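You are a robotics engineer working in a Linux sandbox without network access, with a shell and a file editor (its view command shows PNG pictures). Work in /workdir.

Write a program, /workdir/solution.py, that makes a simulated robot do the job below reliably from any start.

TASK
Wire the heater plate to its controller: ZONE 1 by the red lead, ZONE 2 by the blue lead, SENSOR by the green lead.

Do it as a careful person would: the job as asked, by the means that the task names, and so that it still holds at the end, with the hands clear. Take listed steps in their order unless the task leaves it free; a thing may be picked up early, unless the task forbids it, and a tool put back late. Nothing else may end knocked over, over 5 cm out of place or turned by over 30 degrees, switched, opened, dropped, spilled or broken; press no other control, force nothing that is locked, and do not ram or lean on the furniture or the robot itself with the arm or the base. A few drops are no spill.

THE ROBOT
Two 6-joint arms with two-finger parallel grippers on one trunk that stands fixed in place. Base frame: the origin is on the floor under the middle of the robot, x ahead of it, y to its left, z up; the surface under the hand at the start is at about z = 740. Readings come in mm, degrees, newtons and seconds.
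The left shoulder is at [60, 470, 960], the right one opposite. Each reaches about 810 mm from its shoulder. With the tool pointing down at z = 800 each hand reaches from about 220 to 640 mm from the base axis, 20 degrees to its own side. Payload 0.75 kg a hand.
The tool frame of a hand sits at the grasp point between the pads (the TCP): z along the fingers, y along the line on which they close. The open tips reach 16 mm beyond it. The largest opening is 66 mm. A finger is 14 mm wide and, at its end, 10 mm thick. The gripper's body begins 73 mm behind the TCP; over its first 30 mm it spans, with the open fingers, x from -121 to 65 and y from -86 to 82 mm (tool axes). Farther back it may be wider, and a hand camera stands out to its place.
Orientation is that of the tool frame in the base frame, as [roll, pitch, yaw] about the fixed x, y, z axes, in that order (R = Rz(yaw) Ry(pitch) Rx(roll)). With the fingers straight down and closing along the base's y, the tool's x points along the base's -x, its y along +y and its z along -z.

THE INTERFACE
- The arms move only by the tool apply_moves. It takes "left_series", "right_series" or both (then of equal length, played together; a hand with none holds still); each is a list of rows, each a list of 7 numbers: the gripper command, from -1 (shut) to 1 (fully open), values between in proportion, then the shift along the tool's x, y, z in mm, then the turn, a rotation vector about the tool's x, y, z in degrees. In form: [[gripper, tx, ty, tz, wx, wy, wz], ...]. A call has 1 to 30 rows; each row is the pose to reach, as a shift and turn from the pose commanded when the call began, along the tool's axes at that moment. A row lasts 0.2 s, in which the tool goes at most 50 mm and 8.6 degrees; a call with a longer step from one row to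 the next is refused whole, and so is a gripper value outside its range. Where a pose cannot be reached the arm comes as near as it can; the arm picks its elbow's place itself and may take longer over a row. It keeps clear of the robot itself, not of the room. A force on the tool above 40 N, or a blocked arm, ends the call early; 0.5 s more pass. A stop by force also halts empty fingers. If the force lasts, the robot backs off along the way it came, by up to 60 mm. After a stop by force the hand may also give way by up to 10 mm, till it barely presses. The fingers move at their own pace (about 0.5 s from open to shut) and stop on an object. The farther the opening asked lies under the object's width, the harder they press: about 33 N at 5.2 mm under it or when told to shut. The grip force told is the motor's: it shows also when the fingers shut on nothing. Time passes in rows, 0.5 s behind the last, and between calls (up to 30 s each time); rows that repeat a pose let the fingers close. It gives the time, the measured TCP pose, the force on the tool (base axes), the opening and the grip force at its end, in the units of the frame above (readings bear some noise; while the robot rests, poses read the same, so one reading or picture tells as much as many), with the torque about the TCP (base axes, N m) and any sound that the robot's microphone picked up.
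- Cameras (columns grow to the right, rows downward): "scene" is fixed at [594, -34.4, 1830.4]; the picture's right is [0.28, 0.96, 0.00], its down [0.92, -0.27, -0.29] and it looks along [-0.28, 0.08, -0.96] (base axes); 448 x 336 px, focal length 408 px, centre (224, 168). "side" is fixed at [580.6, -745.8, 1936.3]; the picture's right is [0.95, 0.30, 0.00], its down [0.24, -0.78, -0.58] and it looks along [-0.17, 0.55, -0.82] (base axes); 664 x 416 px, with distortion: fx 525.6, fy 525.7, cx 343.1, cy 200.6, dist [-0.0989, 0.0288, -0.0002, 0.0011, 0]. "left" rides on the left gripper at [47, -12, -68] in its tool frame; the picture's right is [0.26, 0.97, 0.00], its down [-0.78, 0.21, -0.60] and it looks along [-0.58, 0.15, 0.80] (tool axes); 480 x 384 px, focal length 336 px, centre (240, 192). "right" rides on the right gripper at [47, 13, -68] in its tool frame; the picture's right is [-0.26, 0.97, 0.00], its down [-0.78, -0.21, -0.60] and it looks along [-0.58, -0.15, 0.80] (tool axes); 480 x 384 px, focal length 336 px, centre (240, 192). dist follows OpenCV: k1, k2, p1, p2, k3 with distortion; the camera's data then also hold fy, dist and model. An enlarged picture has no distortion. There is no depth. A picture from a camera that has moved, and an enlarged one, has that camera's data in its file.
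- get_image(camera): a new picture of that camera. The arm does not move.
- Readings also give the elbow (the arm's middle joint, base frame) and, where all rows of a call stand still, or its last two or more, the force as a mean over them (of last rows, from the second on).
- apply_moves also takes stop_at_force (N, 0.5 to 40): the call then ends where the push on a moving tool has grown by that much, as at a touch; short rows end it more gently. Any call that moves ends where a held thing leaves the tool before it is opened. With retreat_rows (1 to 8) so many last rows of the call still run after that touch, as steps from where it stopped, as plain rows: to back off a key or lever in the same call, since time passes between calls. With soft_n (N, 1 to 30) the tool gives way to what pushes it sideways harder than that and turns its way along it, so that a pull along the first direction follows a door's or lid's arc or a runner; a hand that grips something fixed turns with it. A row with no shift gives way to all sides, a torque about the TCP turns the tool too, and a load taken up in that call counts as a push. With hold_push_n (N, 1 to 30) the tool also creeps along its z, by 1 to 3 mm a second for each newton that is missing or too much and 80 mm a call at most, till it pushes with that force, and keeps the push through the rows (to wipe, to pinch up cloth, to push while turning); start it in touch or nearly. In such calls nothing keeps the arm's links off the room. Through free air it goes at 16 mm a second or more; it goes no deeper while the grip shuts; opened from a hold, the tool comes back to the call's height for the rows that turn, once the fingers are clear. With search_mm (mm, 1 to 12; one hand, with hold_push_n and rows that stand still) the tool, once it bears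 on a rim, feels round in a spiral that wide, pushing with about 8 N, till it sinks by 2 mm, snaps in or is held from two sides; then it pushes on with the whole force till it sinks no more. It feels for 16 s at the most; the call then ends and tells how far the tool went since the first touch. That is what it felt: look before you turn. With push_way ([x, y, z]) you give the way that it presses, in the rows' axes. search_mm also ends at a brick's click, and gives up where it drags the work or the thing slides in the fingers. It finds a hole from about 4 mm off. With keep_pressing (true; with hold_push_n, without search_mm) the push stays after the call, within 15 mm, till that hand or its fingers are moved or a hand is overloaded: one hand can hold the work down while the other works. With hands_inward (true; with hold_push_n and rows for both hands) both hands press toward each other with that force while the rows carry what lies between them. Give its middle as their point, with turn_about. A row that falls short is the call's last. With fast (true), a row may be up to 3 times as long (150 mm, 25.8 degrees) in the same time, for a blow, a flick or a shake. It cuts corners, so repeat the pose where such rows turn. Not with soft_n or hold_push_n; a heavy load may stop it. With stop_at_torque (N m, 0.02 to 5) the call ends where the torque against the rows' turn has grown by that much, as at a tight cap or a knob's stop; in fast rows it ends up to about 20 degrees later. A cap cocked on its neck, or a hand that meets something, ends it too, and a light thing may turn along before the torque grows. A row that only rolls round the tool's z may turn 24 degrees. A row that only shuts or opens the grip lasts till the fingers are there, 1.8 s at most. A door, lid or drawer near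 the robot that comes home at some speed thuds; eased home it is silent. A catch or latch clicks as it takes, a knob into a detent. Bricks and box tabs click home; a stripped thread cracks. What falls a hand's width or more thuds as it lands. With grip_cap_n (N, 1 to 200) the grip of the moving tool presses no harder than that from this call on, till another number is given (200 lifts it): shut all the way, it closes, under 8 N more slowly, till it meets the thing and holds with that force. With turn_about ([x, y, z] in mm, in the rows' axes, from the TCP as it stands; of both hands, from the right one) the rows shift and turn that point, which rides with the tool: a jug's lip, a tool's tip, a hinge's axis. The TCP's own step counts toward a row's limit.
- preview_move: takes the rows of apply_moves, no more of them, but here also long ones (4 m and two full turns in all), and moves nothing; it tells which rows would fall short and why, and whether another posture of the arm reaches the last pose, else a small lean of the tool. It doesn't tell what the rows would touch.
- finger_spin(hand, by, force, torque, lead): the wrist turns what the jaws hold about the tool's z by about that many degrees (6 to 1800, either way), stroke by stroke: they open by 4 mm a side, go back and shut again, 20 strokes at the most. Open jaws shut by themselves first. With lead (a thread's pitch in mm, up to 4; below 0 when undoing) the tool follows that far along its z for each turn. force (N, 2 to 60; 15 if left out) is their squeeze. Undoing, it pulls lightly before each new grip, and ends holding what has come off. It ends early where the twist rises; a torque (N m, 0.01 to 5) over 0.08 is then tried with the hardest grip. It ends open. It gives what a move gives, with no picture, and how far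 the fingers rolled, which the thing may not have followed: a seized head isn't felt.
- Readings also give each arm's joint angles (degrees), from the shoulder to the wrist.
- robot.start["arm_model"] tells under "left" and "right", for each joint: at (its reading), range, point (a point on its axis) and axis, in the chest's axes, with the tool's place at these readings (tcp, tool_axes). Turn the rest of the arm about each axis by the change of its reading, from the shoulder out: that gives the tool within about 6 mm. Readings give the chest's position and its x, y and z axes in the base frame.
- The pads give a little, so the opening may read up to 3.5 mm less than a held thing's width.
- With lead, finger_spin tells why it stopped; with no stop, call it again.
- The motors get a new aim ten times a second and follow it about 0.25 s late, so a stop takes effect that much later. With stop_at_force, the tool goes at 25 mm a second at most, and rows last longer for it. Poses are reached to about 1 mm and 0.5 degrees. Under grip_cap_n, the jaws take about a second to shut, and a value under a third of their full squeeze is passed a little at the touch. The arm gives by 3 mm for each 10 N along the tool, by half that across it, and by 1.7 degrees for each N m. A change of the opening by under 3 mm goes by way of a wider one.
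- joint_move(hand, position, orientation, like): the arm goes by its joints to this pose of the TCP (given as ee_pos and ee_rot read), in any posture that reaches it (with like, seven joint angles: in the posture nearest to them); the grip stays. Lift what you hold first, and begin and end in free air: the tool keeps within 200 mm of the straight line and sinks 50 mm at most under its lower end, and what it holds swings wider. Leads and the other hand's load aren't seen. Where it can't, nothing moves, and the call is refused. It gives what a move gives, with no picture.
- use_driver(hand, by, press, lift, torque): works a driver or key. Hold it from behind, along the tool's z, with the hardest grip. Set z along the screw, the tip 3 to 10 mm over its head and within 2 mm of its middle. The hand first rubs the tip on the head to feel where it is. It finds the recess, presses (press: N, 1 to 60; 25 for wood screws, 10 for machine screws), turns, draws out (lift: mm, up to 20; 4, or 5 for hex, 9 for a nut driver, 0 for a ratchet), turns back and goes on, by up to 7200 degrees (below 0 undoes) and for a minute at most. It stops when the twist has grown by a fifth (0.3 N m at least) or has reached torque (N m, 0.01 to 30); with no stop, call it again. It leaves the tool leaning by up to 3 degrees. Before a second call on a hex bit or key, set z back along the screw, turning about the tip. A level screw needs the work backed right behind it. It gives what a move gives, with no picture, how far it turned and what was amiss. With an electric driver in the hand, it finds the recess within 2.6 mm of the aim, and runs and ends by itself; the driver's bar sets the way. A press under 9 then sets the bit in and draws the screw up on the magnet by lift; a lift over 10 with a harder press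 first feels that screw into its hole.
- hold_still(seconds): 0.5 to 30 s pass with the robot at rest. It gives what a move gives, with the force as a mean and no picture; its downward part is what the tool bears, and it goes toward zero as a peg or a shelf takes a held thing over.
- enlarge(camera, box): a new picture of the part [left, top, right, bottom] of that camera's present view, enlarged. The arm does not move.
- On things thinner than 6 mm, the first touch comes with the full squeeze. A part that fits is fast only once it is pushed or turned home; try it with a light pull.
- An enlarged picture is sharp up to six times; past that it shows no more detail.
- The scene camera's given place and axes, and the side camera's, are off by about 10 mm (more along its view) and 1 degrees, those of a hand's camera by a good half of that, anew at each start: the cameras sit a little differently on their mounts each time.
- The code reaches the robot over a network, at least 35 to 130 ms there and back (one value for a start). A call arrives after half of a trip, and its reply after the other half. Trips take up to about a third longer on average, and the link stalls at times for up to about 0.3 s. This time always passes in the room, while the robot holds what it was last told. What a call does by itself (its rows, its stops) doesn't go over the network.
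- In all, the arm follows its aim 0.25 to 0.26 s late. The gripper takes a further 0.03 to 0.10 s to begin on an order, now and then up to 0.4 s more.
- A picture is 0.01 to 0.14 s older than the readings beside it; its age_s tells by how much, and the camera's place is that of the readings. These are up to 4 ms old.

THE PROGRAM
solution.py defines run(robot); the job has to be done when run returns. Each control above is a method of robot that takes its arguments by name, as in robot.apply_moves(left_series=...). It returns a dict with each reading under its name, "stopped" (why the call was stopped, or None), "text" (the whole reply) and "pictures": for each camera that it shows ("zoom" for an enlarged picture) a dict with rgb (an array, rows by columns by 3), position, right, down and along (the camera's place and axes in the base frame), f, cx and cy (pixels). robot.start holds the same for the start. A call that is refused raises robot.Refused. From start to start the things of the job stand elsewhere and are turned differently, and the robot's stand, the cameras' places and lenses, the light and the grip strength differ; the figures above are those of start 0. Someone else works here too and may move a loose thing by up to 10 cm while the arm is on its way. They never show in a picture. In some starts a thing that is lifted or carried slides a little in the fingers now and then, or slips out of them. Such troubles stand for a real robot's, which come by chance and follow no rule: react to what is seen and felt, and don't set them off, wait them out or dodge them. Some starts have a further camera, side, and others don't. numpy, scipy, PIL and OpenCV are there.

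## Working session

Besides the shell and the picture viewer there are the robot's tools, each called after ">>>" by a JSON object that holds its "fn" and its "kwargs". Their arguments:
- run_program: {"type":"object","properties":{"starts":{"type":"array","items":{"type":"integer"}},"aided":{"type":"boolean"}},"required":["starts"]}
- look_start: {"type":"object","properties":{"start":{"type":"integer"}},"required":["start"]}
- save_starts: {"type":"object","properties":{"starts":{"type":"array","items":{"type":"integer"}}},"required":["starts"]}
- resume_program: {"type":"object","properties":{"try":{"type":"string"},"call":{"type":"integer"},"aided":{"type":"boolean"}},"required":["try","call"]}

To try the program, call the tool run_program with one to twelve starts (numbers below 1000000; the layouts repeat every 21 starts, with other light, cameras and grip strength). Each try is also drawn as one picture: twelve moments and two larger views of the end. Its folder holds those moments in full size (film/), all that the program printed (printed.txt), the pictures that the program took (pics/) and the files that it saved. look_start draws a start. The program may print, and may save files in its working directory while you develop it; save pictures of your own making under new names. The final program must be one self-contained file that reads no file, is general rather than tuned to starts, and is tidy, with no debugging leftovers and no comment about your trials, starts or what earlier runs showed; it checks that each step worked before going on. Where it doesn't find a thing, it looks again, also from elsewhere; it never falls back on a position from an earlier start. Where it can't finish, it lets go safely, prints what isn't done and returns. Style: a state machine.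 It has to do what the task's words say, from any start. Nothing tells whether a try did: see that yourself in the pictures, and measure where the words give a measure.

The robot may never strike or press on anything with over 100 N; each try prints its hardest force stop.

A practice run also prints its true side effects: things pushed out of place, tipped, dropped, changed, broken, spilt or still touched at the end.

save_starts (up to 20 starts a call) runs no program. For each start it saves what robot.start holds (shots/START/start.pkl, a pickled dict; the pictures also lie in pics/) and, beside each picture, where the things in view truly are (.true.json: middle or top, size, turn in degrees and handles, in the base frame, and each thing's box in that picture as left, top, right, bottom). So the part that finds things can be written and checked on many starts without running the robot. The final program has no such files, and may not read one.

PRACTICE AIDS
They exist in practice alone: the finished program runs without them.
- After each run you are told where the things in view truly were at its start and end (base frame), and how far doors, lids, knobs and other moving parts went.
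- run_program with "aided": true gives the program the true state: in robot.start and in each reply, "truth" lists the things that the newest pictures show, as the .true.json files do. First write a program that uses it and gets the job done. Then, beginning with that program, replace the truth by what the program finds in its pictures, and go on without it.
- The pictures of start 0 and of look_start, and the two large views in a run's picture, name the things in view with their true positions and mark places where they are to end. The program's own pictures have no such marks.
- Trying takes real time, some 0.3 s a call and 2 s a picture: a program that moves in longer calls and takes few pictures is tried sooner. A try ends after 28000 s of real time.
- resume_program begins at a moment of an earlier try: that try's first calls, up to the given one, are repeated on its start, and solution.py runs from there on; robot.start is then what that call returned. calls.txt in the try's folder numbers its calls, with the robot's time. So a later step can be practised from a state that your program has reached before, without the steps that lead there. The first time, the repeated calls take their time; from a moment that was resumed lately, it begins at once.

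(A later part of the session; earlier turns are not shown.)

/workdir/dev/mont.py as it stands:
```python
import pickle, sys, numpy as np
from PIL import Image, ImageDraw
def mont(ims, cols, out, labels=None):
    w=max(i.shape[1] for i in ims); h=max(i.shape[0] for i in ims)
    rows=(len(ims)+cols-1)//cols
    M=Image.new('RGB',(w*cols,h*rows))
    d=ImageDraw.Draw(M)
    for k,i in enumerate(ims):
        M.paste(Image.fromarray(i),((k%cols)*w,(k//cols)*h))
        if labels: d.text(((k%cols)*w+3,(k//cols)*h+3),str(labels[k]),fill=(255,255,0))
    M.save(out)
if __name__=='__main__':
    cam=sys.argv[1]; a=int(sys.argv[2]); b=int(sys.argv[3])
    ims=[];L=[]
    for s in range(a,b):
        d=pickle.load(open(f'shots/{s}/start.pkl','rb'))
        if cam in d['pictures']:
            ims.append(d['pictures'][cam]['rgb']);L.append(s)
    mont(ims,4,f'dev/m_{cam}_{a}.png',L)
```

```bash
cd /workdir/dev && cat plan.py
```

```text
def block(low, high):
    """Points that fill a box."""
    spans = [np.linspace(a, b, int(np.ceil((b - a) / 24)) + 1) for a, b in zip(low, high)]
    return np.array(list(itertools.product(*spans)))


# The hand behind its fingers, in the tool frame: rail, housing, its stalk, camera and wrist.
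HAND_BODY = np.concatenate([
    block((-22, -86, -100), (22, 86, -73)), block((-119, -22, -130), (-72, 22, -87)),
    block((-72, -10, -128), (-30, 10, -108)), block((40, -26, -90), (65, 26, -68)),
    block((-32, -32, -200), (32, 32, -100))])
FINGER_BODY = np.concatenate([FINGER_TIP, np.add(FINGER_TIP, FINGER_WAIST) / 2, FINGER_WAIST, FINGER_ROOT])

PICK_OPENING = 34.0
TIP_SETBACK = 9.0
HOVER = Pose(p=(25, 0, -100))
CARRY_Z = TABLE_Z + 100
TILTS = (10, 16, 22, 28, 34, 40, 45)


def clearance(devices, tool, opening):
    """The hand's least distance from the table and the devices. The fingers may come nearer."""
    body = tool(HAND_BODY)
    fingers = tool(np.concatenate([on_finger(FINGER_BODY, side, opening) for side in (-1, 1)]))
    return min(body[:, 2].min() - TABLE_Z, *(min(d.gap(body), d.gap(fingers) + 12) for d in devices))


def rolled(degrees):
    return Pose(turn([degrees, 0, 0]))


class Grasp:
    """A way to take a plug by its barrel: the hand tilted along it, perhaps rolled or facing its tail."""

    def __init__(self, tilt, roll=0, backward=False):
        self.tilt, self.roll = tilt, roll
        R = turn([0, 0, 180 * backward]) @ leaning(tilt)
        tips = np.array(FINGER_TIP) @ R.T
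        rise = PICK_OPENING / 2 * abs(np.sin(np.radians(roll)))
        self.hold = Pose(R, (-TIP_SETBACK - tips[:, 0].max(), 0, rise - PLUG_RADIUS - tips[:, 2].min()))
        self.awkwardness = ((tilt - 27) / 12) ** 2 + (roll / 7) ** 2 + 6 * backward

    def at(self, plug):
        return plug @ rolled(self.roll) @ self.hold


def pose_cost(arm, devices, tool, opening, longest):
    """Grows as a pose stretches or cramps the arm, or brings the hand close to something."""
    stretch, gap = arm.chain.stretch(tool), clearance(devices, tool, opening)
    if not 150 < stretch < longest or gap < 6:
        return np.inf
    return (max(stretch - longest + 120, 0) / 30) ** 2 / 2 + (max(240 - stretch, 0) / 40) ** 2 + (max(24 - gap, 0) / 6) ** 2


def pick_cost(arm, devices, grasp, plug):
    tool = grasp.at(plug)
    return (grasp.awkwardness + 0.5 * pose_cost(arm, devices, tool, PICK_OPENING, 596)
            + 0.5 * pose_cost(arm, devices, tool @ HOVER, PICK_OPENING, 596))


def best_roll(arm, devices, hold, socket):
    """The cost of plugging in with this hold, and the roll about the socket's axis that serves best."""
    return min(((roll / 22) ** 2 + pose_cost(arm, devices, socket @ rolled(roll) @ hold, 28, 576), roll)
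               for roll in range(-42, 43, 7))


def plug_in_options(arms, devices, socket):
    options = [(best_roll(arm, devices, Grasp(tilt).hold, socket)[0], arm, tilt) for arm in arms for tilt in TILTS[1:]]
    return [option for option in options if np.isfinite(option[0])]


def cheapest(choices, possible=lambda *choice: True):
    """Of tuples that begin with a cost, the rest of the cheapest possible one."""
    for cost, *choice in sorted(choices, key=lambda c: c[0]):
        if np.isfinite(cost) and possible(*choice):
            return choice
    return None


def direct_choices(options, devices, plug):
    return [(cost + pick_cost(arm, devices, grasp, plug), arm, grasp)
            for cost, arm, tilt in options for grasp in (Grasp(tilt, roll) for roll in (0, -12, 12))]


def plan_direct(options, devices, plug):
    """The arm and grasp that take the plug straight to its socket, or None."""
    return cheapest(direct_choices(options, devices, plug), lambda arm, grasp: arm.reaches(grasp.at(plug)))


def plan_relay(arms, options, devices, plug, obstacles):
    """An arm, a grasp and a free spot on the table from which the plug can then go straight to its socket."""
    spots = []
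    for x, y, yaw in itertools.product((330, 370, 410), range(-240, 241, 40), (-35, 0, 35)):
        spot = level((x, y, TABLE_Z + PLUG_RADIUS), yaw)
        onward = min(cost + pick_cost(arm, devices, Grasp(tilt), spot) for cost, arm, tilt in options)
        crowding = sum(np.exp(-(distance(spot, other) / 60) ** 2) for other in obstacles)
        spots.append((onward + 10 * crowding + distance(spot, plug) / 150 + angle_between(spot, plug) / 45, spot))
    spots = sorted(spots, key=lambda s: s[0])[:40]
    choices = []
    for arm, tilt, roll, backward in itertools.product(arms, TILTS, (0, -12, 12), (False, True)):
        grasp = Grasp(tilt, roll, backward)
        cost = pick_cost(arm, devices, grasp, plug)
        if np.isfinite(cost) and arm.reaches(grasp.at(plug)):
            choices += [(cost + onward + pose_cost(arm, devices, spot @ grasp.hold, PICK_OPENING, 590), arm, grasp, spot)
                        for onward, spot in spots]
    return cheapest(choices, lambda arm, grasp, spot: arm.reaches(spot @ grasp.hold))


def route(arm, devices, goal):
    """Poses that lead to the goal over the leads and round the devices."""
    start = arm.tool
    wanted = min(25, *(clearance(devices, pose, arm.opening) - 2 for pose in (start, goal)))
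    routes = []
    for rise, back in ((0, 0), (0, 50), (0, 100), (60, 0), (60, 80), (0, 150), (130, 0), (130, 100)):
        height = max(start.p[2], goal.p[2], CARRY_Z) + rise
        middle = between(start, goal, 0.5).moved((-back, 0, 0))
        poses = [Pose(pose.R, (*pose.p[:2], height)) for pose in (start, middle, goal)] + [goal]
        passed = [pose for a, b in zip([start] + poses, poses) for pose in steps(a, b, 20, 10)]
        gap = min(min(clearance(devices, pose, arm.opening), wanted + 598 - arm.chain.stretch(pose)) for pose in passed)
        if gap >= wanted:
            return poses
        routes.append((-gap, poses))
    return cheapest(routes)[0]


def viewpoint(arm, devices, device, swing):
    """A pose from which the hand's camera sees a whole face beyond the finger tips."""
    middle = device.pose((0, 0, 12))
    choices = []
    for yaw, tilt, away in itertools.product(range(-45, 46, 15), (25, 35, 45), (230, 270, 310)):
        R = turn([0, 0, device.pose.yaw + yaw]) @ leaning(tilt)
        tool = Pose(R, middle - R @ (arm.mount.p + away * unit(np.array([-0.3, 0.08 * arm.side, 0.95]))))
        cost = ((yaw - swing) / 20) ** 2 + ((tilt - 35) / 12) ** 2 + (away - 230) / 50
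        choices.append((cost + 0.3 * pose_cost(arm, devices, tool, FULL_OPENING, 590), tool))
    choice = cheapest(choices, arm.reaches)
    return choice and choice[0]
```

```bash
cd /workdir/dev && cat main.py dbg.py
```

```text
LEADS = {"red": "ZONE 1", "blue": "ZONE 2", "green": "SENSOR"}
LOOKOUTS = ((300, 330), (450, 330), (300, 90), (450, 90), (560, 380), (380, 520), (220, 230))
HELD_WIDTH = (15.0, 20.0)
MOST_ATTEMPTS = 8


class Job:
    """One end of one lead on its way to its socket."""

    def __init__(self, colour, device):
        self.colour, self.device = colour, device
        self.plug = self.arm = self.grasp = self.spot = self.held = None
        self.roll = self.plans = self.pushes = 0

    @property
    def socket(self):
        return self.device.socket(self.colour)

    def tool_at(self, gap, above=0):
        """The tool's pose with the barrel's front that far before the socket."""
        return self.socket @ rolled(self.roll) @ Pose(p=(-gap, 0, above)) @ self.held.inv()

    def offset(self):
        """Where the held plug's pin tip is, seen from the socket."""
        return (self.socket.inv() @ self.arm.tool @ self.held)((PIN_LENGTH, 0, 0))


class Wiring:
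    """The state machine: each state is a method that returns the next one."""

    def __init__(self, robot):
        self.link = Link(robot)
        self.arms = [Arm(self.link, "left"), Arm(self.link, "right")]
        self.devices = [Device("controller", FaceModel(False, -42, 84), (150, 200, 130)),
                        Device("heater plate", FaceModel(True, -44.2, 36), (220, 230, 84))]
        self.belief = Belief(self.arms, self.devices)
        self.loose = {colour: [] for colour in LEADS}
        self.attempts = collections.Counter()
        self.job = self.working = None
        self.inspections = 0

    def run(self):
        state, stops = self.calibrate, 0
        while state:
            try:
                state = state()
            except (Stopped, self.link.robot.Refused):
                stops += 1
                state = self.recover if stops < 30 else None
        for device, colour in itertools.product(self.devices, LEADS):
            if colour not in device.seated:
                print(f"Not done: the {colour} lead isn't in {LEADS[colour]} of the {device.name}.")

    # Moving and looking

    def travel(self, arm, goal, **options):
        if self.working not in (None, arm):
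            self.park(self.working)
        self.working = arm
        arm.move(*route(arm, self.devices, goal), **options)

    def park(self, arm):
        arm.move(*route(arm, self.devices, Pose(POINTING_DOWN, (290, 380 * arm.side, 1000))), pace=45)
        self.working = None

    def look_down(self, arm, x, y):
        arm.set_opening(FULL_OPENING)
        self.travel(arm, Pose(leaning(-10), (x, y * arm.side, 1020)), pace=45)
        return arm.look()

    def arms_for(self, y):
        return sorted(self.arms, key=lambda arm: -arm.side * y)

    def lying_plugs(self, view, colour):
        def lies_free(plug):
            seated = [distance(plug, d.socket(colour)) < 25 for d in self.devices if colour in d.seated]
            return (not any(seated) and -15 < plug.p[2] - TABLE_Z < 45 and 150 < plug.p[0] < 800
                    and min(d.gap([plug((-16, 0, 0))]) for d in self.devices) > -15)

        return [unrolled(plug, UP) for plug, quality in find_plugs(view, colour) if lies_free(plug)]

    def note_plugs(self, view):
        for colour in LEADS:
            for plug in self.lying_plugs(view, colour):
                self.forget(colour, plug)
                self.loose[colour].append(plug)

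    def forget(self, colour, plug):
        self.loose[colour] = [other for other in self.loose[colour] if distance(other, plug) > 130]

    def see_plug(self, within):
        """Looks at the job's plug again; False if it isn't within that distance of where it was."""
        job = self.job
        view = job.arm.look()
        near = [plug for plug in self.lying_plugs(view, job.colour) if distance(plug, job.plug) < within]
        if near:
            job.plug = min(near, key=lambda plug: distance(plug, job.plug))
        return bool(near)

    def see_held(self, view):
        """Measures how the plug sits in the fingers; False if it isn't there."""
        job, tool = self.job, self.job.arm.tool
        if not HELD_WIDTH[0] < job.arm.opening < HELD_WIDTH[1]:
            return False
        bare = copy.copy(view)
        bare.hidden = np.zeros_like(view.hidden)
        plug, quality = fit_plug(bare, job.colour, tool @ job.held, variances(4, 4, 4, 4, 4, 4), (20, 12, 6, 3, 2))
        held = tool.inv() @ plug
        job.held = unrolled(held, np.cross(held.R[:, 0], (0, 1, 0)) * np.sign(held.R[1, 1]))
        return quality > 0.3

    def see_face(self, arm, device, view):
        if self.belief.observe(arm, device, view):
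            return True
        seen = find_face(view, device.model)
        if seen is None or read_labels(view, device.model, seen, list(LEADS.values())) is None:
            return False
        self.belief.place(device, seen)
        return self.belief.observe(arm, device, view, seen)

    def see_seated(self, view, device, colour):
        """How far the plug stands out of its socket, or None if it isn't seen there."""
        socket = device.socket(colour)
        size = view.f / view.depth(socket.p)
        plug, quality = fit_plug(view, colour, socket, variances(5, 2, 2, 3, 3, 3), np.maximum(np.array([5, 3, 2, 1, 0]) * size, 2))
        return -socket.inv()(plug.p)[0] if quality > 0.3 else None

    # States

    def calibrate(self):
        """Finds each camera's place on its hand, and roughly the face that lies before it."""
        for arm, device in zip(self.arms, self.devices):
            first = self.link.robot.start["pictures"][arm.name]
            arm.mount, quality = calibrate_mount([first], arm.mount, arm.opening)
            seen = find_face(arm.view_of(first), device.model)
            if seen:
                self.belief.place(device, seen)
            arm.pictures = [first]
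        for arm in self.arms:
            self.park(arm)
        return self.survey

    def survey(self):
        """Looks at each face from near by and reads its labels."""
        for arm, device in zip(self.arms, self.devices):
            if not device.sockets and not any(self.read_face(a, device) for a in sorted(self.arms, key=lambda a: a is not arm)):
                print(f"The {device.name} wasn't found.")
                return self.finish
        for arm in self.arms[::-1]:
            for lookout in LOOKOUTS[:2]:
                view = self.look_down(arm, *lookout)
                arm.pictures.append(view.picture)
                self.note_plugs(view)
            arm.mount, quality = calibrate_mount(arm.pictures, arm.mount, arm.opening)
        return self.choose

    def read_face(self, arm, device):
        for swing, lookout in zip(itertools.cycle((0, 20, -20)), LOOKOUTS):
            tool = device.pose and viewpoint(arm, self.devices, device, swing)
            if tool:
                self.travel(arm, tool, pace=40)
            view = arm.look() if tool else self.look_down(arm, *lookout)
            seen = find_face(view, device.model)
            if seen is None:
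                device.pose = None
                continue
            self.belief.place(device, seen)
            places = read_labels(view, device.model, seen, list(LEADS.values()))
            if tool and places is not None and self.belief.observe(arm, device, view, seen):
                device.sockets = dict(zip(LEADS, places))
                return True
        return False

    def choose(self):
        """Takes the leads in their order; of each, first the end that leaves the other one slack."""
        for colour in LEADS:
            ends = [d for d in self.devices if colour not in d.seated and self.attempts[colour, d] < MOST_ATTEMPTS]
            if not ends:
                continue
            plugs = sorted(self.loose[colour], key=lambda plug: -plug.p[1])
            self.job = Job(colour, ends[0])
            if not plugs:
                return self.search
            if len(ends) == 2 and len(plugs) > 1:
                left, right = sorted(ends, key=lambda d: -d.pose.p[1])
                ways = ((left, plugs[0], plugs[-1]), (right, plugs[-1], plugs[0]))
                device, plug, _ = min(ways, key=lambda way: distance(way[0].socket(colour), way[2]))
            else:
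                device, plug = min(itertools.product(ends, plugs), key=lambda way: distance(way[0].socket(colour), way[1]))
            self.job = Job(colour, device)
            self.job.plug = plug
            self.attempts[colour, device] += 1
            return self.plan
        return self.inspect

    def search(self):
        job = self.job
        for arm in self.arms_for(job.device.pose.p[1] - 50):
            for lookout in LOOKOUTS:
                self.note_plugs(self.look_down(arm, *lookout))
                if self.loose[job.colour]:
                    return self.choose
        self.attempts[job.colour, job.device] += MOST_ATTEMPTS // 2
        return self.choose

    def plan(self):
        job = self.job
        job.plans += 1
        options = plug_in_options(self.arms, self.devices, job.socket)
        others = [plug for plugs in self.loose.values() for plug in plugs if distance(plug, job.plug) > 30]
        choice = options and (plan_direct(options, self.devices, job.plug)
                              or plan_relay(self.arms, options, self.devices, job.plug, others))
        if not choice or job.plans > 4:
            self.forget(job.colour, job.plug)
            return self.choose
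        job.arm, job.grasp, job.spot = (*choice, None)[:3]
        return self.hover

    def hover(self):
        job, planned = self.job, self.job.plug
        job.arm.set_opening(PICK_OPENING)
        self.travel(job.arm, job.grasp.at(job.plug) @ HOVER)
        if not self.see_plug(200):
            self.forget(job.colour, job.plug)
            return self.choose
        if distance(planned, job.plug) > 25 or angle_between(planned, job.plug) > 15:
            return self.plan
        return self.descend

    def descend(self):
        job, arm = self.job, self.job.arm
        for back, rise in ((Pose(p=(3, 0, -38)), 0), (Pose(), 13)):
            arm.move((job.grasp.at(job.plug) @ back).moved(rise * UP), pace=15)
            if not self.see_plug(25):
                return self.plan
        for _ in range(3):
            arm.move(job.grasp.at(job.plug), pace=4)
            self.see_plug(10)
            miss = job.plug.R.T @ (arm.tool.p - job.grasp.at(job.plug).p)
            if np.all(np.abs(miss) < (3, 4, 2)):
                break
            arm.move(job.grasp.at(job.plug).moved(12 * UP), pace=6)
        return self.grip

    def grip(self):
        job, arm = self.job, self.job.arm
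        job.held = arm.tool.inv() @ job.plug @ rolled(job.grasp.roll)
        job.held.p[1] = 0
        arm.set_opening(0)
        self.forget(job.colour, job.plug)
        self.loose[job.colour].append(job.plug)
        if not HELD_WIDTH[0] < arm.opening < HELD_WIDTH[1]:
            return self.recover
        arm.move(arm.tool.moved(45 * UP), pace=12)
        if not self.see_held(arm.look()):
            return self.recover
        self.forget(job.colour, job.plug)
        return self.set_down if job.spot else self.carry

    def set_down(self):
        job, arm = self.job, self.job.arm
        goal = job.spot @ job.held.inv()
        self.travel(arm, goal.moved(40 * UP), pace=20)
        arm.move(goal.moved(2 * UP), pace=6)
        self.let_go(arm)
        job.plug = job.spot
        self.loose[job.colour].append(job.spot)
        job.plans = 0
        return self.plan

    def let_go(self, arm):
        arm.set_opening(PICK_OPENING - 4)
        arm.move(arm.tool.moved(20 * UP), arm.tool.moved(20 * UP) @ Pose(p=(10, 0, -50)), pace=15)

    def carry(self):
        job, arm = self.job, self.job.arm
        job.roll = best_roll(arm, self.devices, job.held.inv(), job.socket)[1]
        self.travel(arm, job.tool_at(48, np.interp(job.grasp.tilt, (25, 45), (85, 55))), pace=20)
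        view = arm.look()
        if not self.see_held(view):
            return self.recover
        self.see_face(arm, job.device, view)
        return self.align

    def align(self):
        job, arm = self.job, self.job.arm
        for gap in (32, 17, 17, 17, 17):
            arm.move(job.tool_at(gap), pace=15, way=job.socket.R[:, 0])
            view = arm.look()
            if not self.see_held(view):
                return self.recover
            seen = self.belief.observe(arm, job.device, view)
            if gap < 20 and seen and np.linalg.norm(job.offset()[1:]) < 1.0:
                break
        return self.push

    def push(self):
        job, arm = self.job, self.job.arm
        job.pushes += 1
        self.link.heard = ""
        try:
            for gap in (9, 5, 2, -1, -4, -7, -10, -13):
                arm.move(job.tool_at(gap), pace=50)
                if "snap" in self.link.heard:
                    break
        except Stopped:
            pass
        arm.relax()
        if "snap" in self.link.heard or job.offset()[0] > PIN_LENGTH - 1.5:
            return self.release
        arm.move(job.tool_at(20), pace=5)
        return self.align if job.pushes < 4 else self.release

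    def release(self):
        job, arm = self.job, self.job.arm
        self.let_go(arm)
        view = arm.look()
        self.belief.observe(arm, job.device, view)
        standing_out = self.see_seated(view, job.device, job.colour)
        if standing_out is not None and standing_out < 3:
            job.device.seated.add(job.colour)
        return self.choose

    def recover(self):
        arm = self.working
        if arm:
            arm.relax()
            self.let_go(arm)
        return self.choose if all(d.sockets for d in self.devices) else self.survey

    def inspect(self):
        for device in self.devices:
            arm = self.arms_for(device.pose.p[1] - 50)[0]
            arm.set_opening(FULL_OPENING)
            self.travel(arm, viewpoint(arm, self.devices, device, 0), pace=40)
            view = arm.look()
            self.belief.observe(arm, device, view)
            for colour in LEADS:
                self.see_seated(view, device, colour)
        return self.finish

    def finish(self):
        if self.working:
            self.park(self.working)
        return None


def run(robot):
    Wiring(robot).run()


# ---- debugging (not part of the final program)
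import pickle, functools, traceback, time
np.set_printoptions(precision=1, suppress=True, linewidth=250)
LOG = []; OUT = open('log.txt', 'w'); CUR = {}
def say(*a): print(*a, file=OUT); OUT.flush()
def hook(owner, name):
    def deco(f):
        old = owner[name] if isinstance(owner, dict) else getattr(owner, name)
        new = functools.wraps(old)(lambda *a, **k: f(old, *a, **k))
        if isinstance(owner, dict): owner[name] = new
        else: setattr(owner, name, new)
    return deco
def P(p): return None if p is None else (p.R.copy(), p.p.copy())
def truth(name, near):
    c = sorted([t for t in CUR.get('truth') or [] if t['name'] == name], key=lambda t: np.linalg.norm(np.array(t['centre']) - near))
    return 'T%s y%d t%d' % (np.array(c[0]['centre']), c[0]['yaw'] + 90, c[0]['tilt'] - 90) if c else ''
def desc(p): return '%s y%.1f t%.1f' % (p((-16, 0, 0)), p.yaw, np.degrees(np.arcsin(p.R[2, 0])))
for n in [n for n in vars(Wiring) if n in 'calibrate survey choose search plan hover descend grip set_down carry align push release recover inspect finish clear drag refit'.split()]:
    @hook(Wiring, n)
    def _(old, w, n=n):
        CUR['w'] = w; CUR['state'] = n; j = w.job
        say('%s %.0fs call %d' % (n.upper(), w.link.reading['time_s'], CUR.get('calls', 0)), *((j.colour, j.device.name) if j and n in ('plan', 'search', 'recover') else ()),
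            *((j.arm.name, j.grasp.tilt, j.grasp.roll, j.spot and j.spot.p) if n == 'hover' else ()), *((j.roll, 'D%.0f' % j.arm.chain.stretch(j.arm.tool)) if n == 'align' else ()))
        CUR.setdefault('states', collections.Counter())[n] += 1
        try: return old(w)
        except Exception as e: say('  !!', type(e).__name__, str(e)[:200]); raise
@hook(Link, 'play')
def _(old, link, hand, rows, **k):
    CUR['calls'] = CUR.get('calls', 0) + 1
    r = old(link, hand, rows, **k); R = link.reading; CUR['truth'] = R.get('truth')
    if R.get('heard') or r: say('  heard', R.get('heard'), (r or '')[:90])
    return r
@hook(Arm, 'command')
def _(old, arm, aims, **k):
    q0 = arm.joints
    try: return old(arm, aims, **k)
    finally:
        R = arm.link.reading; w = CUR['w']
        LOG.append(('move', arm.name, dict(state=CUR['state'], q0=q0, aims=np.array(aims), q=arm.joints, F=R[arm.name + '_wrist_force'], t=R['time_s'], stopped=R['stopped'], ee=R[arm.name + '_ee_pos'])))
        if CUR['state'] == 'push': say('   off', w.job.offset(), 'F', np.array(R[arm.name + '_wrist_force']) @ w.job.socket.R, arm.opening, truth(w.job.colour + ' plug', w.job.socket.p))
@hook(Arm, 'picture')
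def _(old, arm):
    CUR['calls'] = CUR.get('calls', 0) + 1
    reply = arm.link.robot.get_image(camera=arm.name); p = reply['pictures'][arm.name]; CUR['truth'] = reply.get('truth'); w = CUR['w']; j = w.job
    CUR['pic'] = CUR.get('pic', -1) + 1
    LOG.append(('pic', arm.name, dict(n=CUR['pic'], state=CUR['state'], picture=p, truth=CUR['truth'], tool=P(arm.tool), read=P(arm.read), mount=P(arm.mount), opening=arm.opening, q=arm.joints,
        faces=[P(d.pose) for d in w.devices], colour=j and j.colour, plug=j and P(j.plug), held=j and P(j.held), device=j and w.devices.index(j.device))))
    return p
@hook(Wiring, 'see_plug')
def _(old, w, *a):
    r = old(w, *a); j = w.job
    say('  #%d plug' % CUR['pic'], r, desc(j.plug), 'miss', j.plug.R.T @ (j.arm.tool.p - j.grasp.at(j.plug).p), truth(j.colour + ' plug', j.plug.p)); return r
@hook(globals(), 'fit_plug')
def _(old, *a, **k):
    r = old(*a, **k); CUR['q'] = r[1]; return r
@hook(Wiring, 'see_held')
def _(old, w, *a):
    r = old(w, *a); j = w.job; d = j.grasp.hold @ j.held
    say('  #%d held' % CUR['pic'], r, j.arm.opening, d.p, turn_of(d.R), 'q%.2f' % CUR['q'], truth(j.colour + ' plug', j.arm.tool.p)); return r
@hook(Wiring, 'see_seated')
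def _(old, w, view, device, colour):
    r = old(w, view, device, colour); say('  #%d seated' % CUR['pic'], colour, r and round(r, 1), 'q%.2f' % CUR['q'], truth(colour + ' plug', device.socket(colour).p)); return r
@hook(globals(), 'fit_face')
def _(old, *a, **k):
    r = old(*a, **k); CUR['face'] = r[2:]; return r
@hook(Belief, 'observe')
def _(old, b, arm, device, *a):
    r = old(b, arm, device, *a); j = CUR['w'].job
    say('  #%d face' % CUR['pic'], r, '%d/%d' % CUR['face'], device.pose.p, '%.1f' % device.pose.yaw, 'err', arm.error.p, turn_of(arm.error.R), *(('off', j.offset()) if CUR['state'] == 'align' else ())); return r
@hook(globals(), 'calibrate_mount')
def _(old, *a):
    r = old(*a); say('  mount', r[0].p, turn_of(r[0].R @ a[1].R.T), round(r[1], 2)); return r
@hook(Wiring, 'note_plugs')
def _(old, w, *a):
    old(w, *a); say('  #%d loose' % CUR['pic'], {c[0]: [(int(p.p[0]), int(p.p[1]), int(p.yaw)) for p in v] for c, v in w.loose.items()})
@hook(globals(), 'run')
def _(old, robot):
    try: old(robot)
    except Exception: say(traceback.format_exc()); raise
    finally:
        pickle.dump(LOG, open('log.pkl', 'wb')); s = CUR['states']
        print('states', {k: s[k] for k in ('search', 'hover', 'grip', 'set_down', 'push', 'recover', 'clear') if s[k]})
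```

```bash
cd /workdir/dev && cat plug.py face.py
```

```text
# A plug's frame lies in the front of its barrel, with x toward the pin. Outlines are (x, radius).
PLUG_RADIUS = 9.5
PIN_LENGTH = 12.0
BARREL = ((0, 8.8), (-0.8, 9.5), (-28, 9.5), (-32, 7.0))
BOOT = ((-32, 4.9), (-44, 3.9))
PIN = ((0, 5.0), (PIN_LENGTH, 5.0))
TINTS = {"red": (1, -1.35, 0), "blue": (0, -0.9, 1), "green": (-0.6, 1, -0.45)}


def rings(outline, count=48):
    angle = np.linspace(0, 2 * np.pi, count, endpoint=False)
    return np.concatenate([np.c_[np.full(count, x), r * np.cos(angle), r * np.sin(angle)] for x, r in outline])


def tint(view, colour):
    """How much of a lead's colour each pixel has."""
    return np.maximum(view.rgb @ np.array(TINTS[colour], np.float32), 0)


def colour_mask(view, colour):
    return tint(view, colour) > 0.24 * view.rgb.max(2) + 4


def silhouette(view, pose, outline, count):
    """Model points spread evenly round a turned body's outline, and their image normals."""
    points = rings(outline)
    pixels = view.project(pose(points))
    order = cv2.convexHull(pixels.astype(np.float32), returnPoints=False)[:, 0]
    order = np.r_[order, order[0]]
    points, pixels = points[order], pixels[order]
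    way = np.r_[0, np.cumsum(np.linalg.norm(np.diff(pixels, axis=0), axis=1))]
    at = (np.arange(count) + 0.5) / count * way[-1]
    piece = np.searchsorted(way, at) - 1
    share = ((at - way[piece]) / (way[piece + 1] - way[piece]))[:, None]
    along = unit(pixels[piece + 1] - pixels[piece])
    normals = np.c_[along[:, 1], -along[:, 0]]
    normals *= np.sign(((pixels[piece] - pixels.mean(0)) * normals).sum(1))[:, None]
    return points[piece] + (points[piece + 1] - points[piece]) * share, normals


def boot_seam(view, pose, count):
    """The arc where the dark boot meets the barrel, as seen from behind, with normals toward the boot."""
    eye = pose.inv()(view.pose.p)
    angle = np.arctan2(eye[2], eye[1]) + np.radians(np.linspace(-85, 85, count))
    radial = np.c_[0 * angle, np.cos(angle), np.sin(angle)]
    points = np.array([BOOT[0][0], 0, 0]) + BOOT[0][1] * radial
    tangents = np.cross([1, 0, 0], radial)
    return points, image_normals(view, pose(points), tangents @ pose.R.T, -radial @ pose.R.T)[1]


def fit_plug(view, colour, guess, covariance, reaches):
    """A plug's pose from its barrel's outline, with the share of that outline that agrees."""
    image, mask = tint(view, colour), colour_mask(view, colour).astype(np.float32)
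    counts = []

    def edges(pose, points, normals, reach, hidden):
        pixels = view.project(pose(points))
        offsets, strength = edge_offsets(image, pixels, normals, reach, -1)
        found = pixels + offsets[:, None] * normals
        good = view.sees(found, hidden) & (strength > 4)
        good &= (sample(mask, found - 2.5 * normals) > 0.5) & (sample(mask, found + 3.5 * normals) < 0.5)
        counts.append(len(points))
        return view, points[good], normals[good], found[good]

    def match(pose, reach):
        counts.clear()
        behind = pose.inv()(view.pose.p)[0] - BOOT[0][0]
        covered = np.zeros(image.shape, np.uint8)
        fill_hull(covered, view.project(pose(rings(BOOT if behind < 16 else PIN, 16))))
        yield edges(pose, *silhouette(view, pose, BARREL, 100), reach, view.hidden | grown(covered, 2))
        if behind < -0.5 * view.depth(pose.p) and view.depth(pose.p) < 0.6 * view.f:
            yield edges(pose, *boot_seam(view, pose, 24), reach, view.hidden)

    pose, _, agreeing = fit_pose(guess, match, guess, covariance, reaches)
    return pose, agreeing / sum(counts)


def find_plugs(view, colour):
    """The plugs of one colour that lie in view, as (pose, quality)."""
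    mask = colour_mask(view, colour)
    gap = cv2.distanceTransform(np.pad(mask, 1).astype(np.uint8), cv2.DIST_L2, 5)[1:-1, 1:-1]
    grid = np.stack(np.meshgrid(np.arange(mask.shape[1]), np.arange(mask.shape[0])), -1)
    ground = view.on_level(grid, TABLE_Z + PLUG_RADIUS)
    scale = view.f / view.depth(ground)
    thick = np.where((gap > 2.5) & (scale > 0.4), gap / scale, 0)
    colourful = mask.astype(np.float32)
    found = []
    for _ in range(5):
        row, col = np.unravel_index(thick.argmax(), thick.shape)
        if thick[row, col] < 5.0:
            break
        middle, size = ground[row, col], scale[row, col]
        thick[np.linalg.norm(grid - [col, row], axis=-1) < 24 * size] = 0
        if view.hidden[row, col]:
            continue
        guess = best_plug_guess(view, colourful, middle)
        covariance = variances(60, 60, 0.05 * view.depth(middle), 4, 4, 30)
        reaches = np.maximum(np.array([4, 3, 2, 1, 0]) * size, 2)
        pose, quality = fit_plug(view, colour, guess, covariance, reaches)
        if quality > 0.3:
            found.append((pose, quality))
    return found


def best_plug_guess(view, colourful, middle):
    """The level pose near a coloured blob that best explains barrel, boot and lead."""
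    barrel = np.array([(x, y, 0) for x in (-3, -9, -16, -23, -28) for y in (-6, 0, 6)], float)
    beside = np.array([(x, y, 0) for x in (-5, -14, -24) for y in (-15, 15)] + [(8, 0, 0), (16, 0, 0)], float)
    boot = np.array([(x, 0, 0) for x in (-38, -40.5, -43)], float)
    lead = np.array([(x, 0, -0.5) for x in (-50, -54)], float)
    poses = [level(middle, yaw) @ Pose(p=(16 + shift, 0, 0))
             for yaw in range(0, 360, 8) for shift in (-8, -4, 0, 4, 8)]

    def at(points):
        return view.project(np.array([pose(points) for pose in poses]))

    around = np.median(sample(view.grey, at(beside)))
    dark = np.clip(2 - 3 * view.rgb.max(2) / (around + 1), 0, 1) * ~view.hidden
    score = (2 * sample(colourful, at(barrel)).mean(1) - sample(colourful, at(beside)).mean(1)
             + sample(dark, at(boot)).mean(1) + 0.4 * sample(colourful, at(lead)).mean(1))
    return poses[score.argmax()]


# A face's frame lies in its middle socket, with x into the device, y to the left and z up.
SOCKET_Z = TABLE_Z + 44.5
SOCKET_PITCH = 63.0
SOCKETS = np.array([(0, SOCKET_PITCH, 0), (0, 0, 0), (0, -SOCKET_PITCH, 0)])
DISC_RADIUS, RIM_RADIUS = 11.7, 14.35


class FaceModel:
    """The printed front of a device: its edges, and the look of one socket."""

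    def __init__(self, dark, bottom, top):
        self.dark = dark
        parts = []
        angle = np.linspace(0, 2 * np.pi, 40, endpoint=False)
        radial = np.c_[0 * angle, np.cos(angle), np.sin(angle)]
        round_way = np.c_[0 * angle, -np.sin(angle), np.cos(angle)]

        def add(points, tangents, outward, polarity):
            parts.append((points, tangents, np.broadcast_to(outward, points.shape), np.full(len(points), polarity)))

        for socket in SOCKETS:
            add(socket + DISC_RADIUS * radial, round_way, radial, 1)
            if dark:
                add(socket + RIM_RADIUS * radial, round_way, radial, -1)
                continue
            for side in (-1, 1):
                add(*line_points(socket + (0, side * 25.3, 43), socket + (0, side * 25.3, 64), 5), (0, side, 0), 1)
            for z, side in ((39.9, -1), (67.1, 1)):
                add(*line_points(socket + (0, -22, z), socket + (0, 22, z), 7), (0, 0, side), 1)
        for side in (-1, 1):
            add(*line_points((0, side * 99.8, bottom + 6), (0, side * 99.8, top - 6), 12), (0, side, 0), 0)
        add(*line_points((0, -92, bottom), (0, 92, bottom), 24), (0, 0, -1), 1 if dark else -1)
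        self.points, self.tangents, self.outward, self.polarity = (np.concatenate(x) for x in zip(*parts))

        radius = np.hypot(*np.meshgrid(np.arange(-18, 19), np.arange(-18, 19)))
        shades = (0, 1, 0.1) if dark else (0, 0.7, 1)
        look = np.select([radius < DISC_RADIUS, radius < RIM_RADIUS], shades[:2], shades[2])
        self.socket_look = cv2.GaussianBlur(look.astype(np.float32), (0, 0), 1.2)


def lead_mask(view):
    return grown(np.any([colour_mask(view, colour) for colour in TINTS], 0), 2)


def face_edges(view, model, pose):
    return image_normals(view, pose(model.points), model.tangents @ pose.R.T, model.outward @ pose.R.T)


def fit_face(view, model, guess, prior, covariance, reaches, noise=1.0):
    """A face's pose, its covariance, and how many of the edge points in view agree, of how many."""
    hidden = view.hidden | lead_mask(view)

    def match(pose, reach):
        pixels, normals = face_edges(view, model, pose)
        offsets, strength = edge_offsets(view.grey, pixels, normals, reach, model.polarity)
        found = pixels + offsets[:, None] * normals
        good = view.sees(pixels, hidden) & view.sees(found, hidden) & (strength > 2 + 0.06 * sample(view.grey, found))
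        yield view, model.points[good], normals[good], found[good]

    pose, covariance, agreeing = fit_pose(guess, match, prior, covariance, reaches, noise)
    return pose, covariance, agreeing, view.sees(view.project(pose(model.points)), hidden).sum()


def track_face(view, model, prior, covariance):
    """As fit_face, for a face that is known to about a centimetre."""
    hidden = view.hidden | lead_mask(view)
    blurred = cv2.GaussianBlur(np.log(view.grey + 10), (0, 0), 1.5)
    _, normals = face_edges(view, model, prior)
    span = np.linspace(-3, 3, 21) * np.sqrt(np.trace(covariance[:3, :3]) / 3).clip(1.5, 5)
    shifts = np.array(list(itertools.product(span, span, [0]))) @ view.pose.R.T
    pixels = view.project(prior(model.points) + shifts[:, None])
    step = (sample(blurred, pixels + 2.5 * normals) - sample(blurred, pixels - 2.5 * normals)) * model.polarity
    guess = prior.moved(shifts[(np.clip(step, -0.5, 0.5) * view.sees(pixels, hidden)).sum(1).argmax()])
    return fit_face(view, model, guess, prior, covariance, (6, 4, 3, 2), noise=2.5)


def flatten(view, pose, ys, zs):
    """The picture as it lies on the plane x = 0 of pose, seen from the front, and where it is in view."""
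    y, z = np.meshgrid(ys, zs)
    world = pose(np.stack([0 * y, y, z], -1))
    pixels = view.project(world).astype(np.float32)
    image = cv2.remap(view.grey, pixels, None, cv2.INTER_LINEAR, borderMode=cv2.BORDER_REPLICATE)
    return image, view.sees(pixels) & (view.depth(world) > 30)


def socket_candidates(view, model):
    """Places that look like a socket, as (likeness, place, yaw), best first."""
    found = []
    for yaw, distance in itertools.product((-30, -15, 0, 15, 30), 110 * 1.11 ** np.arange(17)):
        plane = level((*view.pose.p[:2], SOCKET_Z), yaw) @ Pose(p=(distance, 0, 0))
        ys = np.arange(0.9 * distance + 20, -0.9 * distance - 20, -1.0)
        zs = np.arange(32 + 0.12 * distance, -32 - 0.12 * distance, -1.0)
        image, seen = flatten(view, plane, ys, zs)
        likeness = cv2.matchTemplate(image, model.socket_look, cv2.TM_CCOEFF_NORMED)
        contrast = cv2.matchTemplate(image, model.socket_look, cv2.TM_CCOEFF)
        likeness *= seen[18:-18, 18:-18] & (contrast > 800)
        peaks = (likeness > 0.5) & (likeness == cv2.dilate(likeness, np.ones((15, 15))))
        for row, col in zip(*np.nonzero(peaks)):
            found.append((likeness[row, col], plane((0, ys[col + 18], zs[row + 18])), yaw))
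    distinct = []
    for candidate in sorted(found, key=lambda c: -c[0]):
        pixel = view.project(candidate[1])
        if all(np.linalg.norm(pixel - view.project(c[1])) > 12 for c in distinct):
            distinct.append(candidate)
    return distinct[:8]


def pose_from_sockets(view, start, slots, pixels):
    """A nearly upright face whose sockets of these slots lie at these pixels."""
    def match(pose, reach):
        for normal in np.eye(2):
            yield view, SOCKETS[slots], np.tile(normal, (len(slots), 1)), pixels

    return fit_pose(start, match, start, variances(15, 15, 15, 3, 3, 15), (40, 20, 6))[0]


def find_face(view, model):
    """The pose of the face, wherever it is in the view, or None."""
    candidates = socket_candidates(view, model)
    guesses = []
    for (_, place, yaw), slot in itertools.product(candidates[:4], range(3)):
        start = level(place, yaw) @ Pose(p=-SOCKETS[slot])
        slots, pixels = [slot], [view.project(place)]
        for other in set(range(3)) - {slot}:
            expected = view.project(start(SOCKETS[other]))
            misses = [np.linalg.norm(view.project(c[1]) - expected) for c in candidates]
            if min(misses) < 0.4 * np.linalg.norm(expected - pixels[0]) / abs(other - slot):
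                slots.append(other)
                pixels.append(view.project(candidates[np.argmin(misses)][1]))
        guesses.append(pose_from_sockets(view, start, slots, np.array(pixels)))
    best, most = None, 0
    for guess in guesses:
        size = view.f / view.depth(guess.p)
        prior = level((*guess.p[:2], SOCKET_Z), guess.yaw)
        reaches = np.maximum(np.array([5, 4, 3, 2, 1, 0]) * size, 2)
        pose, _, agreeing, seen = fit_face(view, model, guess, prior, variances(40, 40, 20, 4, 4, 20), reaches)
        if agreeing > max(most, 70, 0.6 * seen) and pose.R[2, 2] > np.cos(np.radians(12)):
            best, most = pose, agreeing
    return best


GLYPH_WIDTHS = {"Z": 61, "O": 78, "N": 72, "E": 67, "S": 67, "R": 72, " ": 28, "1": 56, "2": 56}


def lettering(text):
    """A word in bold capitals, light on dark."""
    cells = []
    for letter in text:
        cell = np.zeros((72, GLYPH_WIDTHS[letter]), np.float32)
        if letter != " ":
            ink = cv2.putText(np.zeros((160, 160), np.uint8), letter, (20, 130), cv2.FONT_HERSHEY_SIMPLEX, 4, 255, 14)
            x, y, width, height = cv2.boundingRect(ink)
            drawn = cell[:, 5:-18] if letter == "1" else cell[:, 5:-5]
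            drawn[:] = cv2.resize(ink[y:y + height, x:x + width], drawn.shape[::-1], interpolation=cv2.INTER_AREA)
        if letter == "1":
            cell[-11:, 6:-3] = 255
        cells.append(cell)
    return np.pad(np.hstack(cells), ((14, 14), (0, 0)))


def read_labels(view, model, face, labels):
    """The socket that bears each label, or None if the print isn't clear."""
    looks = [[cv2.GaussianBlur(cv2.resize(word, size, interpolation=cv2.INTER_AREA), (0, 0), 1.2)
              for size in itertools.product(range(121, 140, 3), (30, 35))] for word in map(lettering, labels)]
    likeness = np.zeros((len(labels), len(SOCKETS)))
    for slot, socket in enumerate(SOCKETS):
        image, seen = flatten(view, face @ Pose(p=socket), np.arange(31, -31, -0.4), np.arange(36, 15, -0.4))
        if seen.mean() > 0.9:
            image = image if model.dark else -image
            likeness[:, slot] = [max(cv2.matchTemplate(image, look, cv2.TM_CCOEFF_NORMED).max() for look in sizes)
                                 for sizes in looks]
    rows = np.arange(len(labels))
    second, best = sorted(itertools.permutations(rows), key=lambda slots: likeness[rows, slots].sum())[-2:]
    margin = likeness[rows, best].sum() - likeness[rows, second].sum()
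    return SOCKETS[list(best)] if likeness[rows, best].min() > 0.55 and margin > 0.04 else None
```

```bash
cd /workdir/dev && cat arm0.py tl.py pics.py t15.py t14.py; ls ../runs ../runs/012; head -c 5000 ../runs/012/log.txt
```

```text
PLAY = np.array([0.22, 1.0, 0.6, 0.25, 0.35, 0.25])
FULL_OPENING = 66.0
POINTING_DOWN = np.diag([-1.0, 1.0, -1.0])
LOG = []

def between(a, b, share):
    return a.moved((b.p - a.p) * share, turn_of(b.R @ a.R.T) * share)


def steps(a, b, mm, degrees):
    count = int(max(1, np.ceil(np.linalg.norm(b.p - a.p) / mm), np.ceil(np.linalg.norm(turn_of(b.R @ a.R.T)) / degrees)))
    return [between(a, b, (k + 1) / count) for k in range(count)]


def leaning(tilt):
    return turn([0, -tilt, 0]) @ POINTING_DOWN


def picture_pose(picture):
    axes = np.array([picture["right"], picture["down"], picture["along"]]).T
    return Pose(Rotation.from_matrix(axes).as_matrix(), picture["position"])


class Arm:
    def __init__(self, robot, name):
        self.robot, self.name = robot, name
        start = robot.start
        self.chain = Chain(start["arm_model"][name], Pose(np.array(start["chest axes"]).T, start["chest position"]))
        self.reading = start
        self.sense = np.zeros(6)
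        self.grip = 1.0
        self.error = np.eye(3)
        self.mount = self.tool.inv() @ picture_pose(start["pictures"][name])
        self.nominal_mount = self.mount

    @property
    def joints(self):
        return np.array(self.reading[self.name + "_joint angles"])[self.chain.used]

    @property
    def tool(self):
        read = self.chain.forward(self.joints)[0]
        return Pose(read.R @ self.error, read.p)

    @property
    def opening(self):
        return self.reading[self.name + "_grip_width"]

    @property
    def force(self):
        return np.array(self.reading[self.name + "_wrist_force"])

    def as_read(self, pose):
        return Pose(pose.R @ self.error.T, pose.p)

    def send(self, aims, **options):
        """Commands the joint angles one after the other."""
        origin = self.chain.forward(self.joints + self.sense * PLAY)[0]
        poses = [origin]
        for aim in aims:
            poses += steps(poses[-1], self.chain.forward(aim)[0], 45, 8)
        for first in range(0, len(poses) - 1, 30):
            rows = [poses[first].inv() @ pose for pose in poses[first + 1:first + 31]]
            rows = [[float(x) for x in (self.grip, *row.p, *turn_of(row.R))] for row in rows]
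            self.reading = self.robot.apply_moves(**{self.name + "_series": rows}, **options)
            LOG.append(('move', self.name, self.reading))
            if self.reading["stopped"]:
                return False
        return True

    def move(self, *targets, pace=30.0, way=None, **options):
        joints, sense, aims = self.joints, self.sense, []
        last = self.chain.forward(joints)[0]
        for target in map(self.as_read, targets):
            for pose in steps(last, target, pace, 6):
                ahead = self.chain.inverse(pose, joints)[0]
                sense = np.where(np.abs(ahead - joints) > 0.03, np.sign(ahead - joints), sense)
                joints = ahead
                aims.append(joints + sense * PLAY)
            last = target
        if way is not None:
            sense = np.sign(np.linalg.solve(self.chain.forward(joints)[1], np.r_[way, 0, 0, 0]))
            aims[-1:] = [joints + sense * PLAY * share for share in (-1.8, -1.8, -1.8, -0.5, 0.3, 0.75, 1)]
        done = self.send(aims, **options)
        self.sense = sense if done else np.zeros(6)
        return done

    def set_opening(self, width, **options):
        self.grip = float(np.clip(2 * width / FULL_OPENING - 1, -1, 1))
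        self.reading = self.robot.apply_moves(**{self.name + "_series": [[self.grip, 0, 0, 0, 0, 0, 0]]}, **options)
        LOG.append(('grip', self.name, self.reading))

    def look(self, tag='', box=None):
        if box is None:
            reply = self.robot.get_image(camera=self.name)
            picture = reply["pictures"][self.name]
        else:
            reply = self.robot.enlarge(camera=self.name, box=[float(x) for x in box])
            picture = reply["pictures"]["zoom"]
        view = View(picture, self.tool @ self.mount)
        view.hidden = finger_mask(view, self.tool, self.opening)
        view.picture = picture
        view.truth = reply.get('truth')
        LOG.append(('pic', self.name, dict(tag=tag, picture=picture, truth=view.truth, state={k: v for k, v in self.reading.items() if k not in ('pictures', 'truth')},
                    tool=(self.tool.R, self.tool.p), mount=(self.mount.R, self.mount.p))))
        return view
# offline helpers
import pickle, sys, glob, json
sys.path.insert(0,'/workdir/dev')
for f in ('geo','hand','plug','face','kin'):
    try: exec(compile(open(f'/workdir/dev/{f}.py').read(),f'/workdir/dev/{f}.py','exec'))
    except FileNotFoundError: pass
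from mont import mont
np.set_printoptions(precision=2, suppress=True, linewidth=200)
def campose(P):
    R=np.array([P['right'],P['down'],P['along']]).T
    return Pose(Rotation.from_matrix(R).as_matrix(),P['position'])
def toolpose(st,h): return Pose(Rotation.from_euler('xyz',st[h+'_ee_rot'],degrees=True).as_matrix(),st[h+'_ee_pos'])
def loadlog(n): return pickle.load(open(glob.glob(f'/workdir/runs/{n}*/log.pkl')[0],'rb'))
def dots(im,px,c,s=1):
    for p in px:
        if abs(p).max()<3000: cv2.circle(im,tuple(int(v) for v in np.round(((p+.5)*s-.5)*16)),12,c,-1,cv2.LINE_AA,4)
def draw_plug(im,v,pose,s=1):
    for o,c in ((BARREL,(255,255,0)),(BOOT,(0,255,255)),(PIN,(255,0,255))):
        dots(im,v.project(pose(silhouette(v,pose,o,50)[0])),c,s)
MODEL0=json.loads([l for l in open('/workdir/runs/003_start0/printed.txt') if l.startswith('{"left"')][0])
CH={h:Chain(MODEL0[h],Pose(p=(0,0,960))) for h in MODEL0}
def joints(r,h): return np.delete(np.array(r[h+'_joint angles']),2)
import sys; from tl import *
L=loadlog(sys.argv[1]); pics={d['n']:(h,d) for k,h,d in L if k=='pic'}
want=[]
for a in sys.argv[3:]:
    if '-' in a: lo,hi=a.split('-'); want+=range(int(lo),int(hi)+1)
    else: want.append(int(a))
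want=[n for n in want if n in pics]
mont([(255*(pics[n][1]['picture']['rgb']/255.)**0.8).astype(np.uint8) for n in want],int(sys.argv[2]),'/workdir/dev/v.png',['%d %s %s'%(n,pics[n][0],pics[n][1]['state']) for n in want])
from tl import *
import sys
PLAY = np.array([0.22, 1.0, 0.6, 0.25, 0.35, 0.25])
L=loadlog(sys.argv[1])
for h in ('left','right'):
    M=[d for k,hh,d in L if k=='move' and hh==h and not d['stopped'] and d['state'] not in('push',)]
    for d in M[:22]:
        print(h[0],d['state'][:6],'cmd-q',d['aims'][-1]-d['q'],'last step',np.sign((d['aims'][-1]-(d['aims'][-2] if len(d['aims'])>1 else d['q0'])).round(2)))
from tl import *
import time
for f in ('arm','world','plan'): exec(compile(open(f'{f}.py').read(),f,'exec'))
lay=pickle.load(open('lay.pkl','rb'))
class RB: pass
for s,l in lay.items():
    r=RB(); r.start=pickle.load(open(f'/workdir/shots/{s}/start.pkl','rb')); r.start['arm_model']=MODEL0; link=Link(r)
    arms=[Arm(link,'left'),Arm(link,'right')]
    C=Device('c',None,(150,200,130)); H=Device('h',None,(220,230,84)); D=[C,H]
    C.pose=level(*l['heat controller'][:2]); H.pose=level(*l['heater plate'][:2])
    C.sockets=dict(zip(('red','blue','green'),SOCKETS)); H.sockets=dict(zip(('blue','green','red'),SOCKETS))
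    o=f'{s:2d} '; t=time.time()
    for a,d in zip(arms,D): 
        if viewpoint(a,D,d,0) is None: o+=' NOVIEW'
    for c in ('red','blue','green'):
        for d,h in ((C,'left'),(H,'right')):
            plug=level(*l['plugs'][c,h]); opt=plug_in_options(arms,D,d.socket(c))
            if not opt: o+=' NONE'; continue
            ch=plan_direct(opt,D,plug)
            if not ch:
                a,g,spot=plan_relay(arms,opt,D,plug,[]); o+=f' RELAY({a.name[0]}{g.tilt} {spot.p[:2]} {spot.yaw:.0f})'; plug=spot; ch=plan_direct(opt,D,plug)
            a,g=ch; roll=best_roll(a,D,g.hold,d.socket(c))[1]; T=d.socket(c)@rolled(roll)@g.hold
            o+=f' |{a.name[0]} {g.tilt}/{g.roll}/{roll} D{a.chain.stretch(T):.0f} c{clearance(D,T,28):.0f} p{a.chain.stretch(g.at(plug)):.0f},{clearance(D,g.at(plug),34):.0f}'+('' if a.reaches(T) else '!!')
            d.seated.add(c)
    print(o,'%.0fs'%(time.time()-t))
../runs:
003_start0
004_start0
005_start0
006_start0
007_start0
008_start0
009_start0
010_start0
011_start0
012_start2ls: cannot access '../runs/012': No such file or directory
head: cannot open '../runs/012/log.txt' for reading: No such file or directory
```

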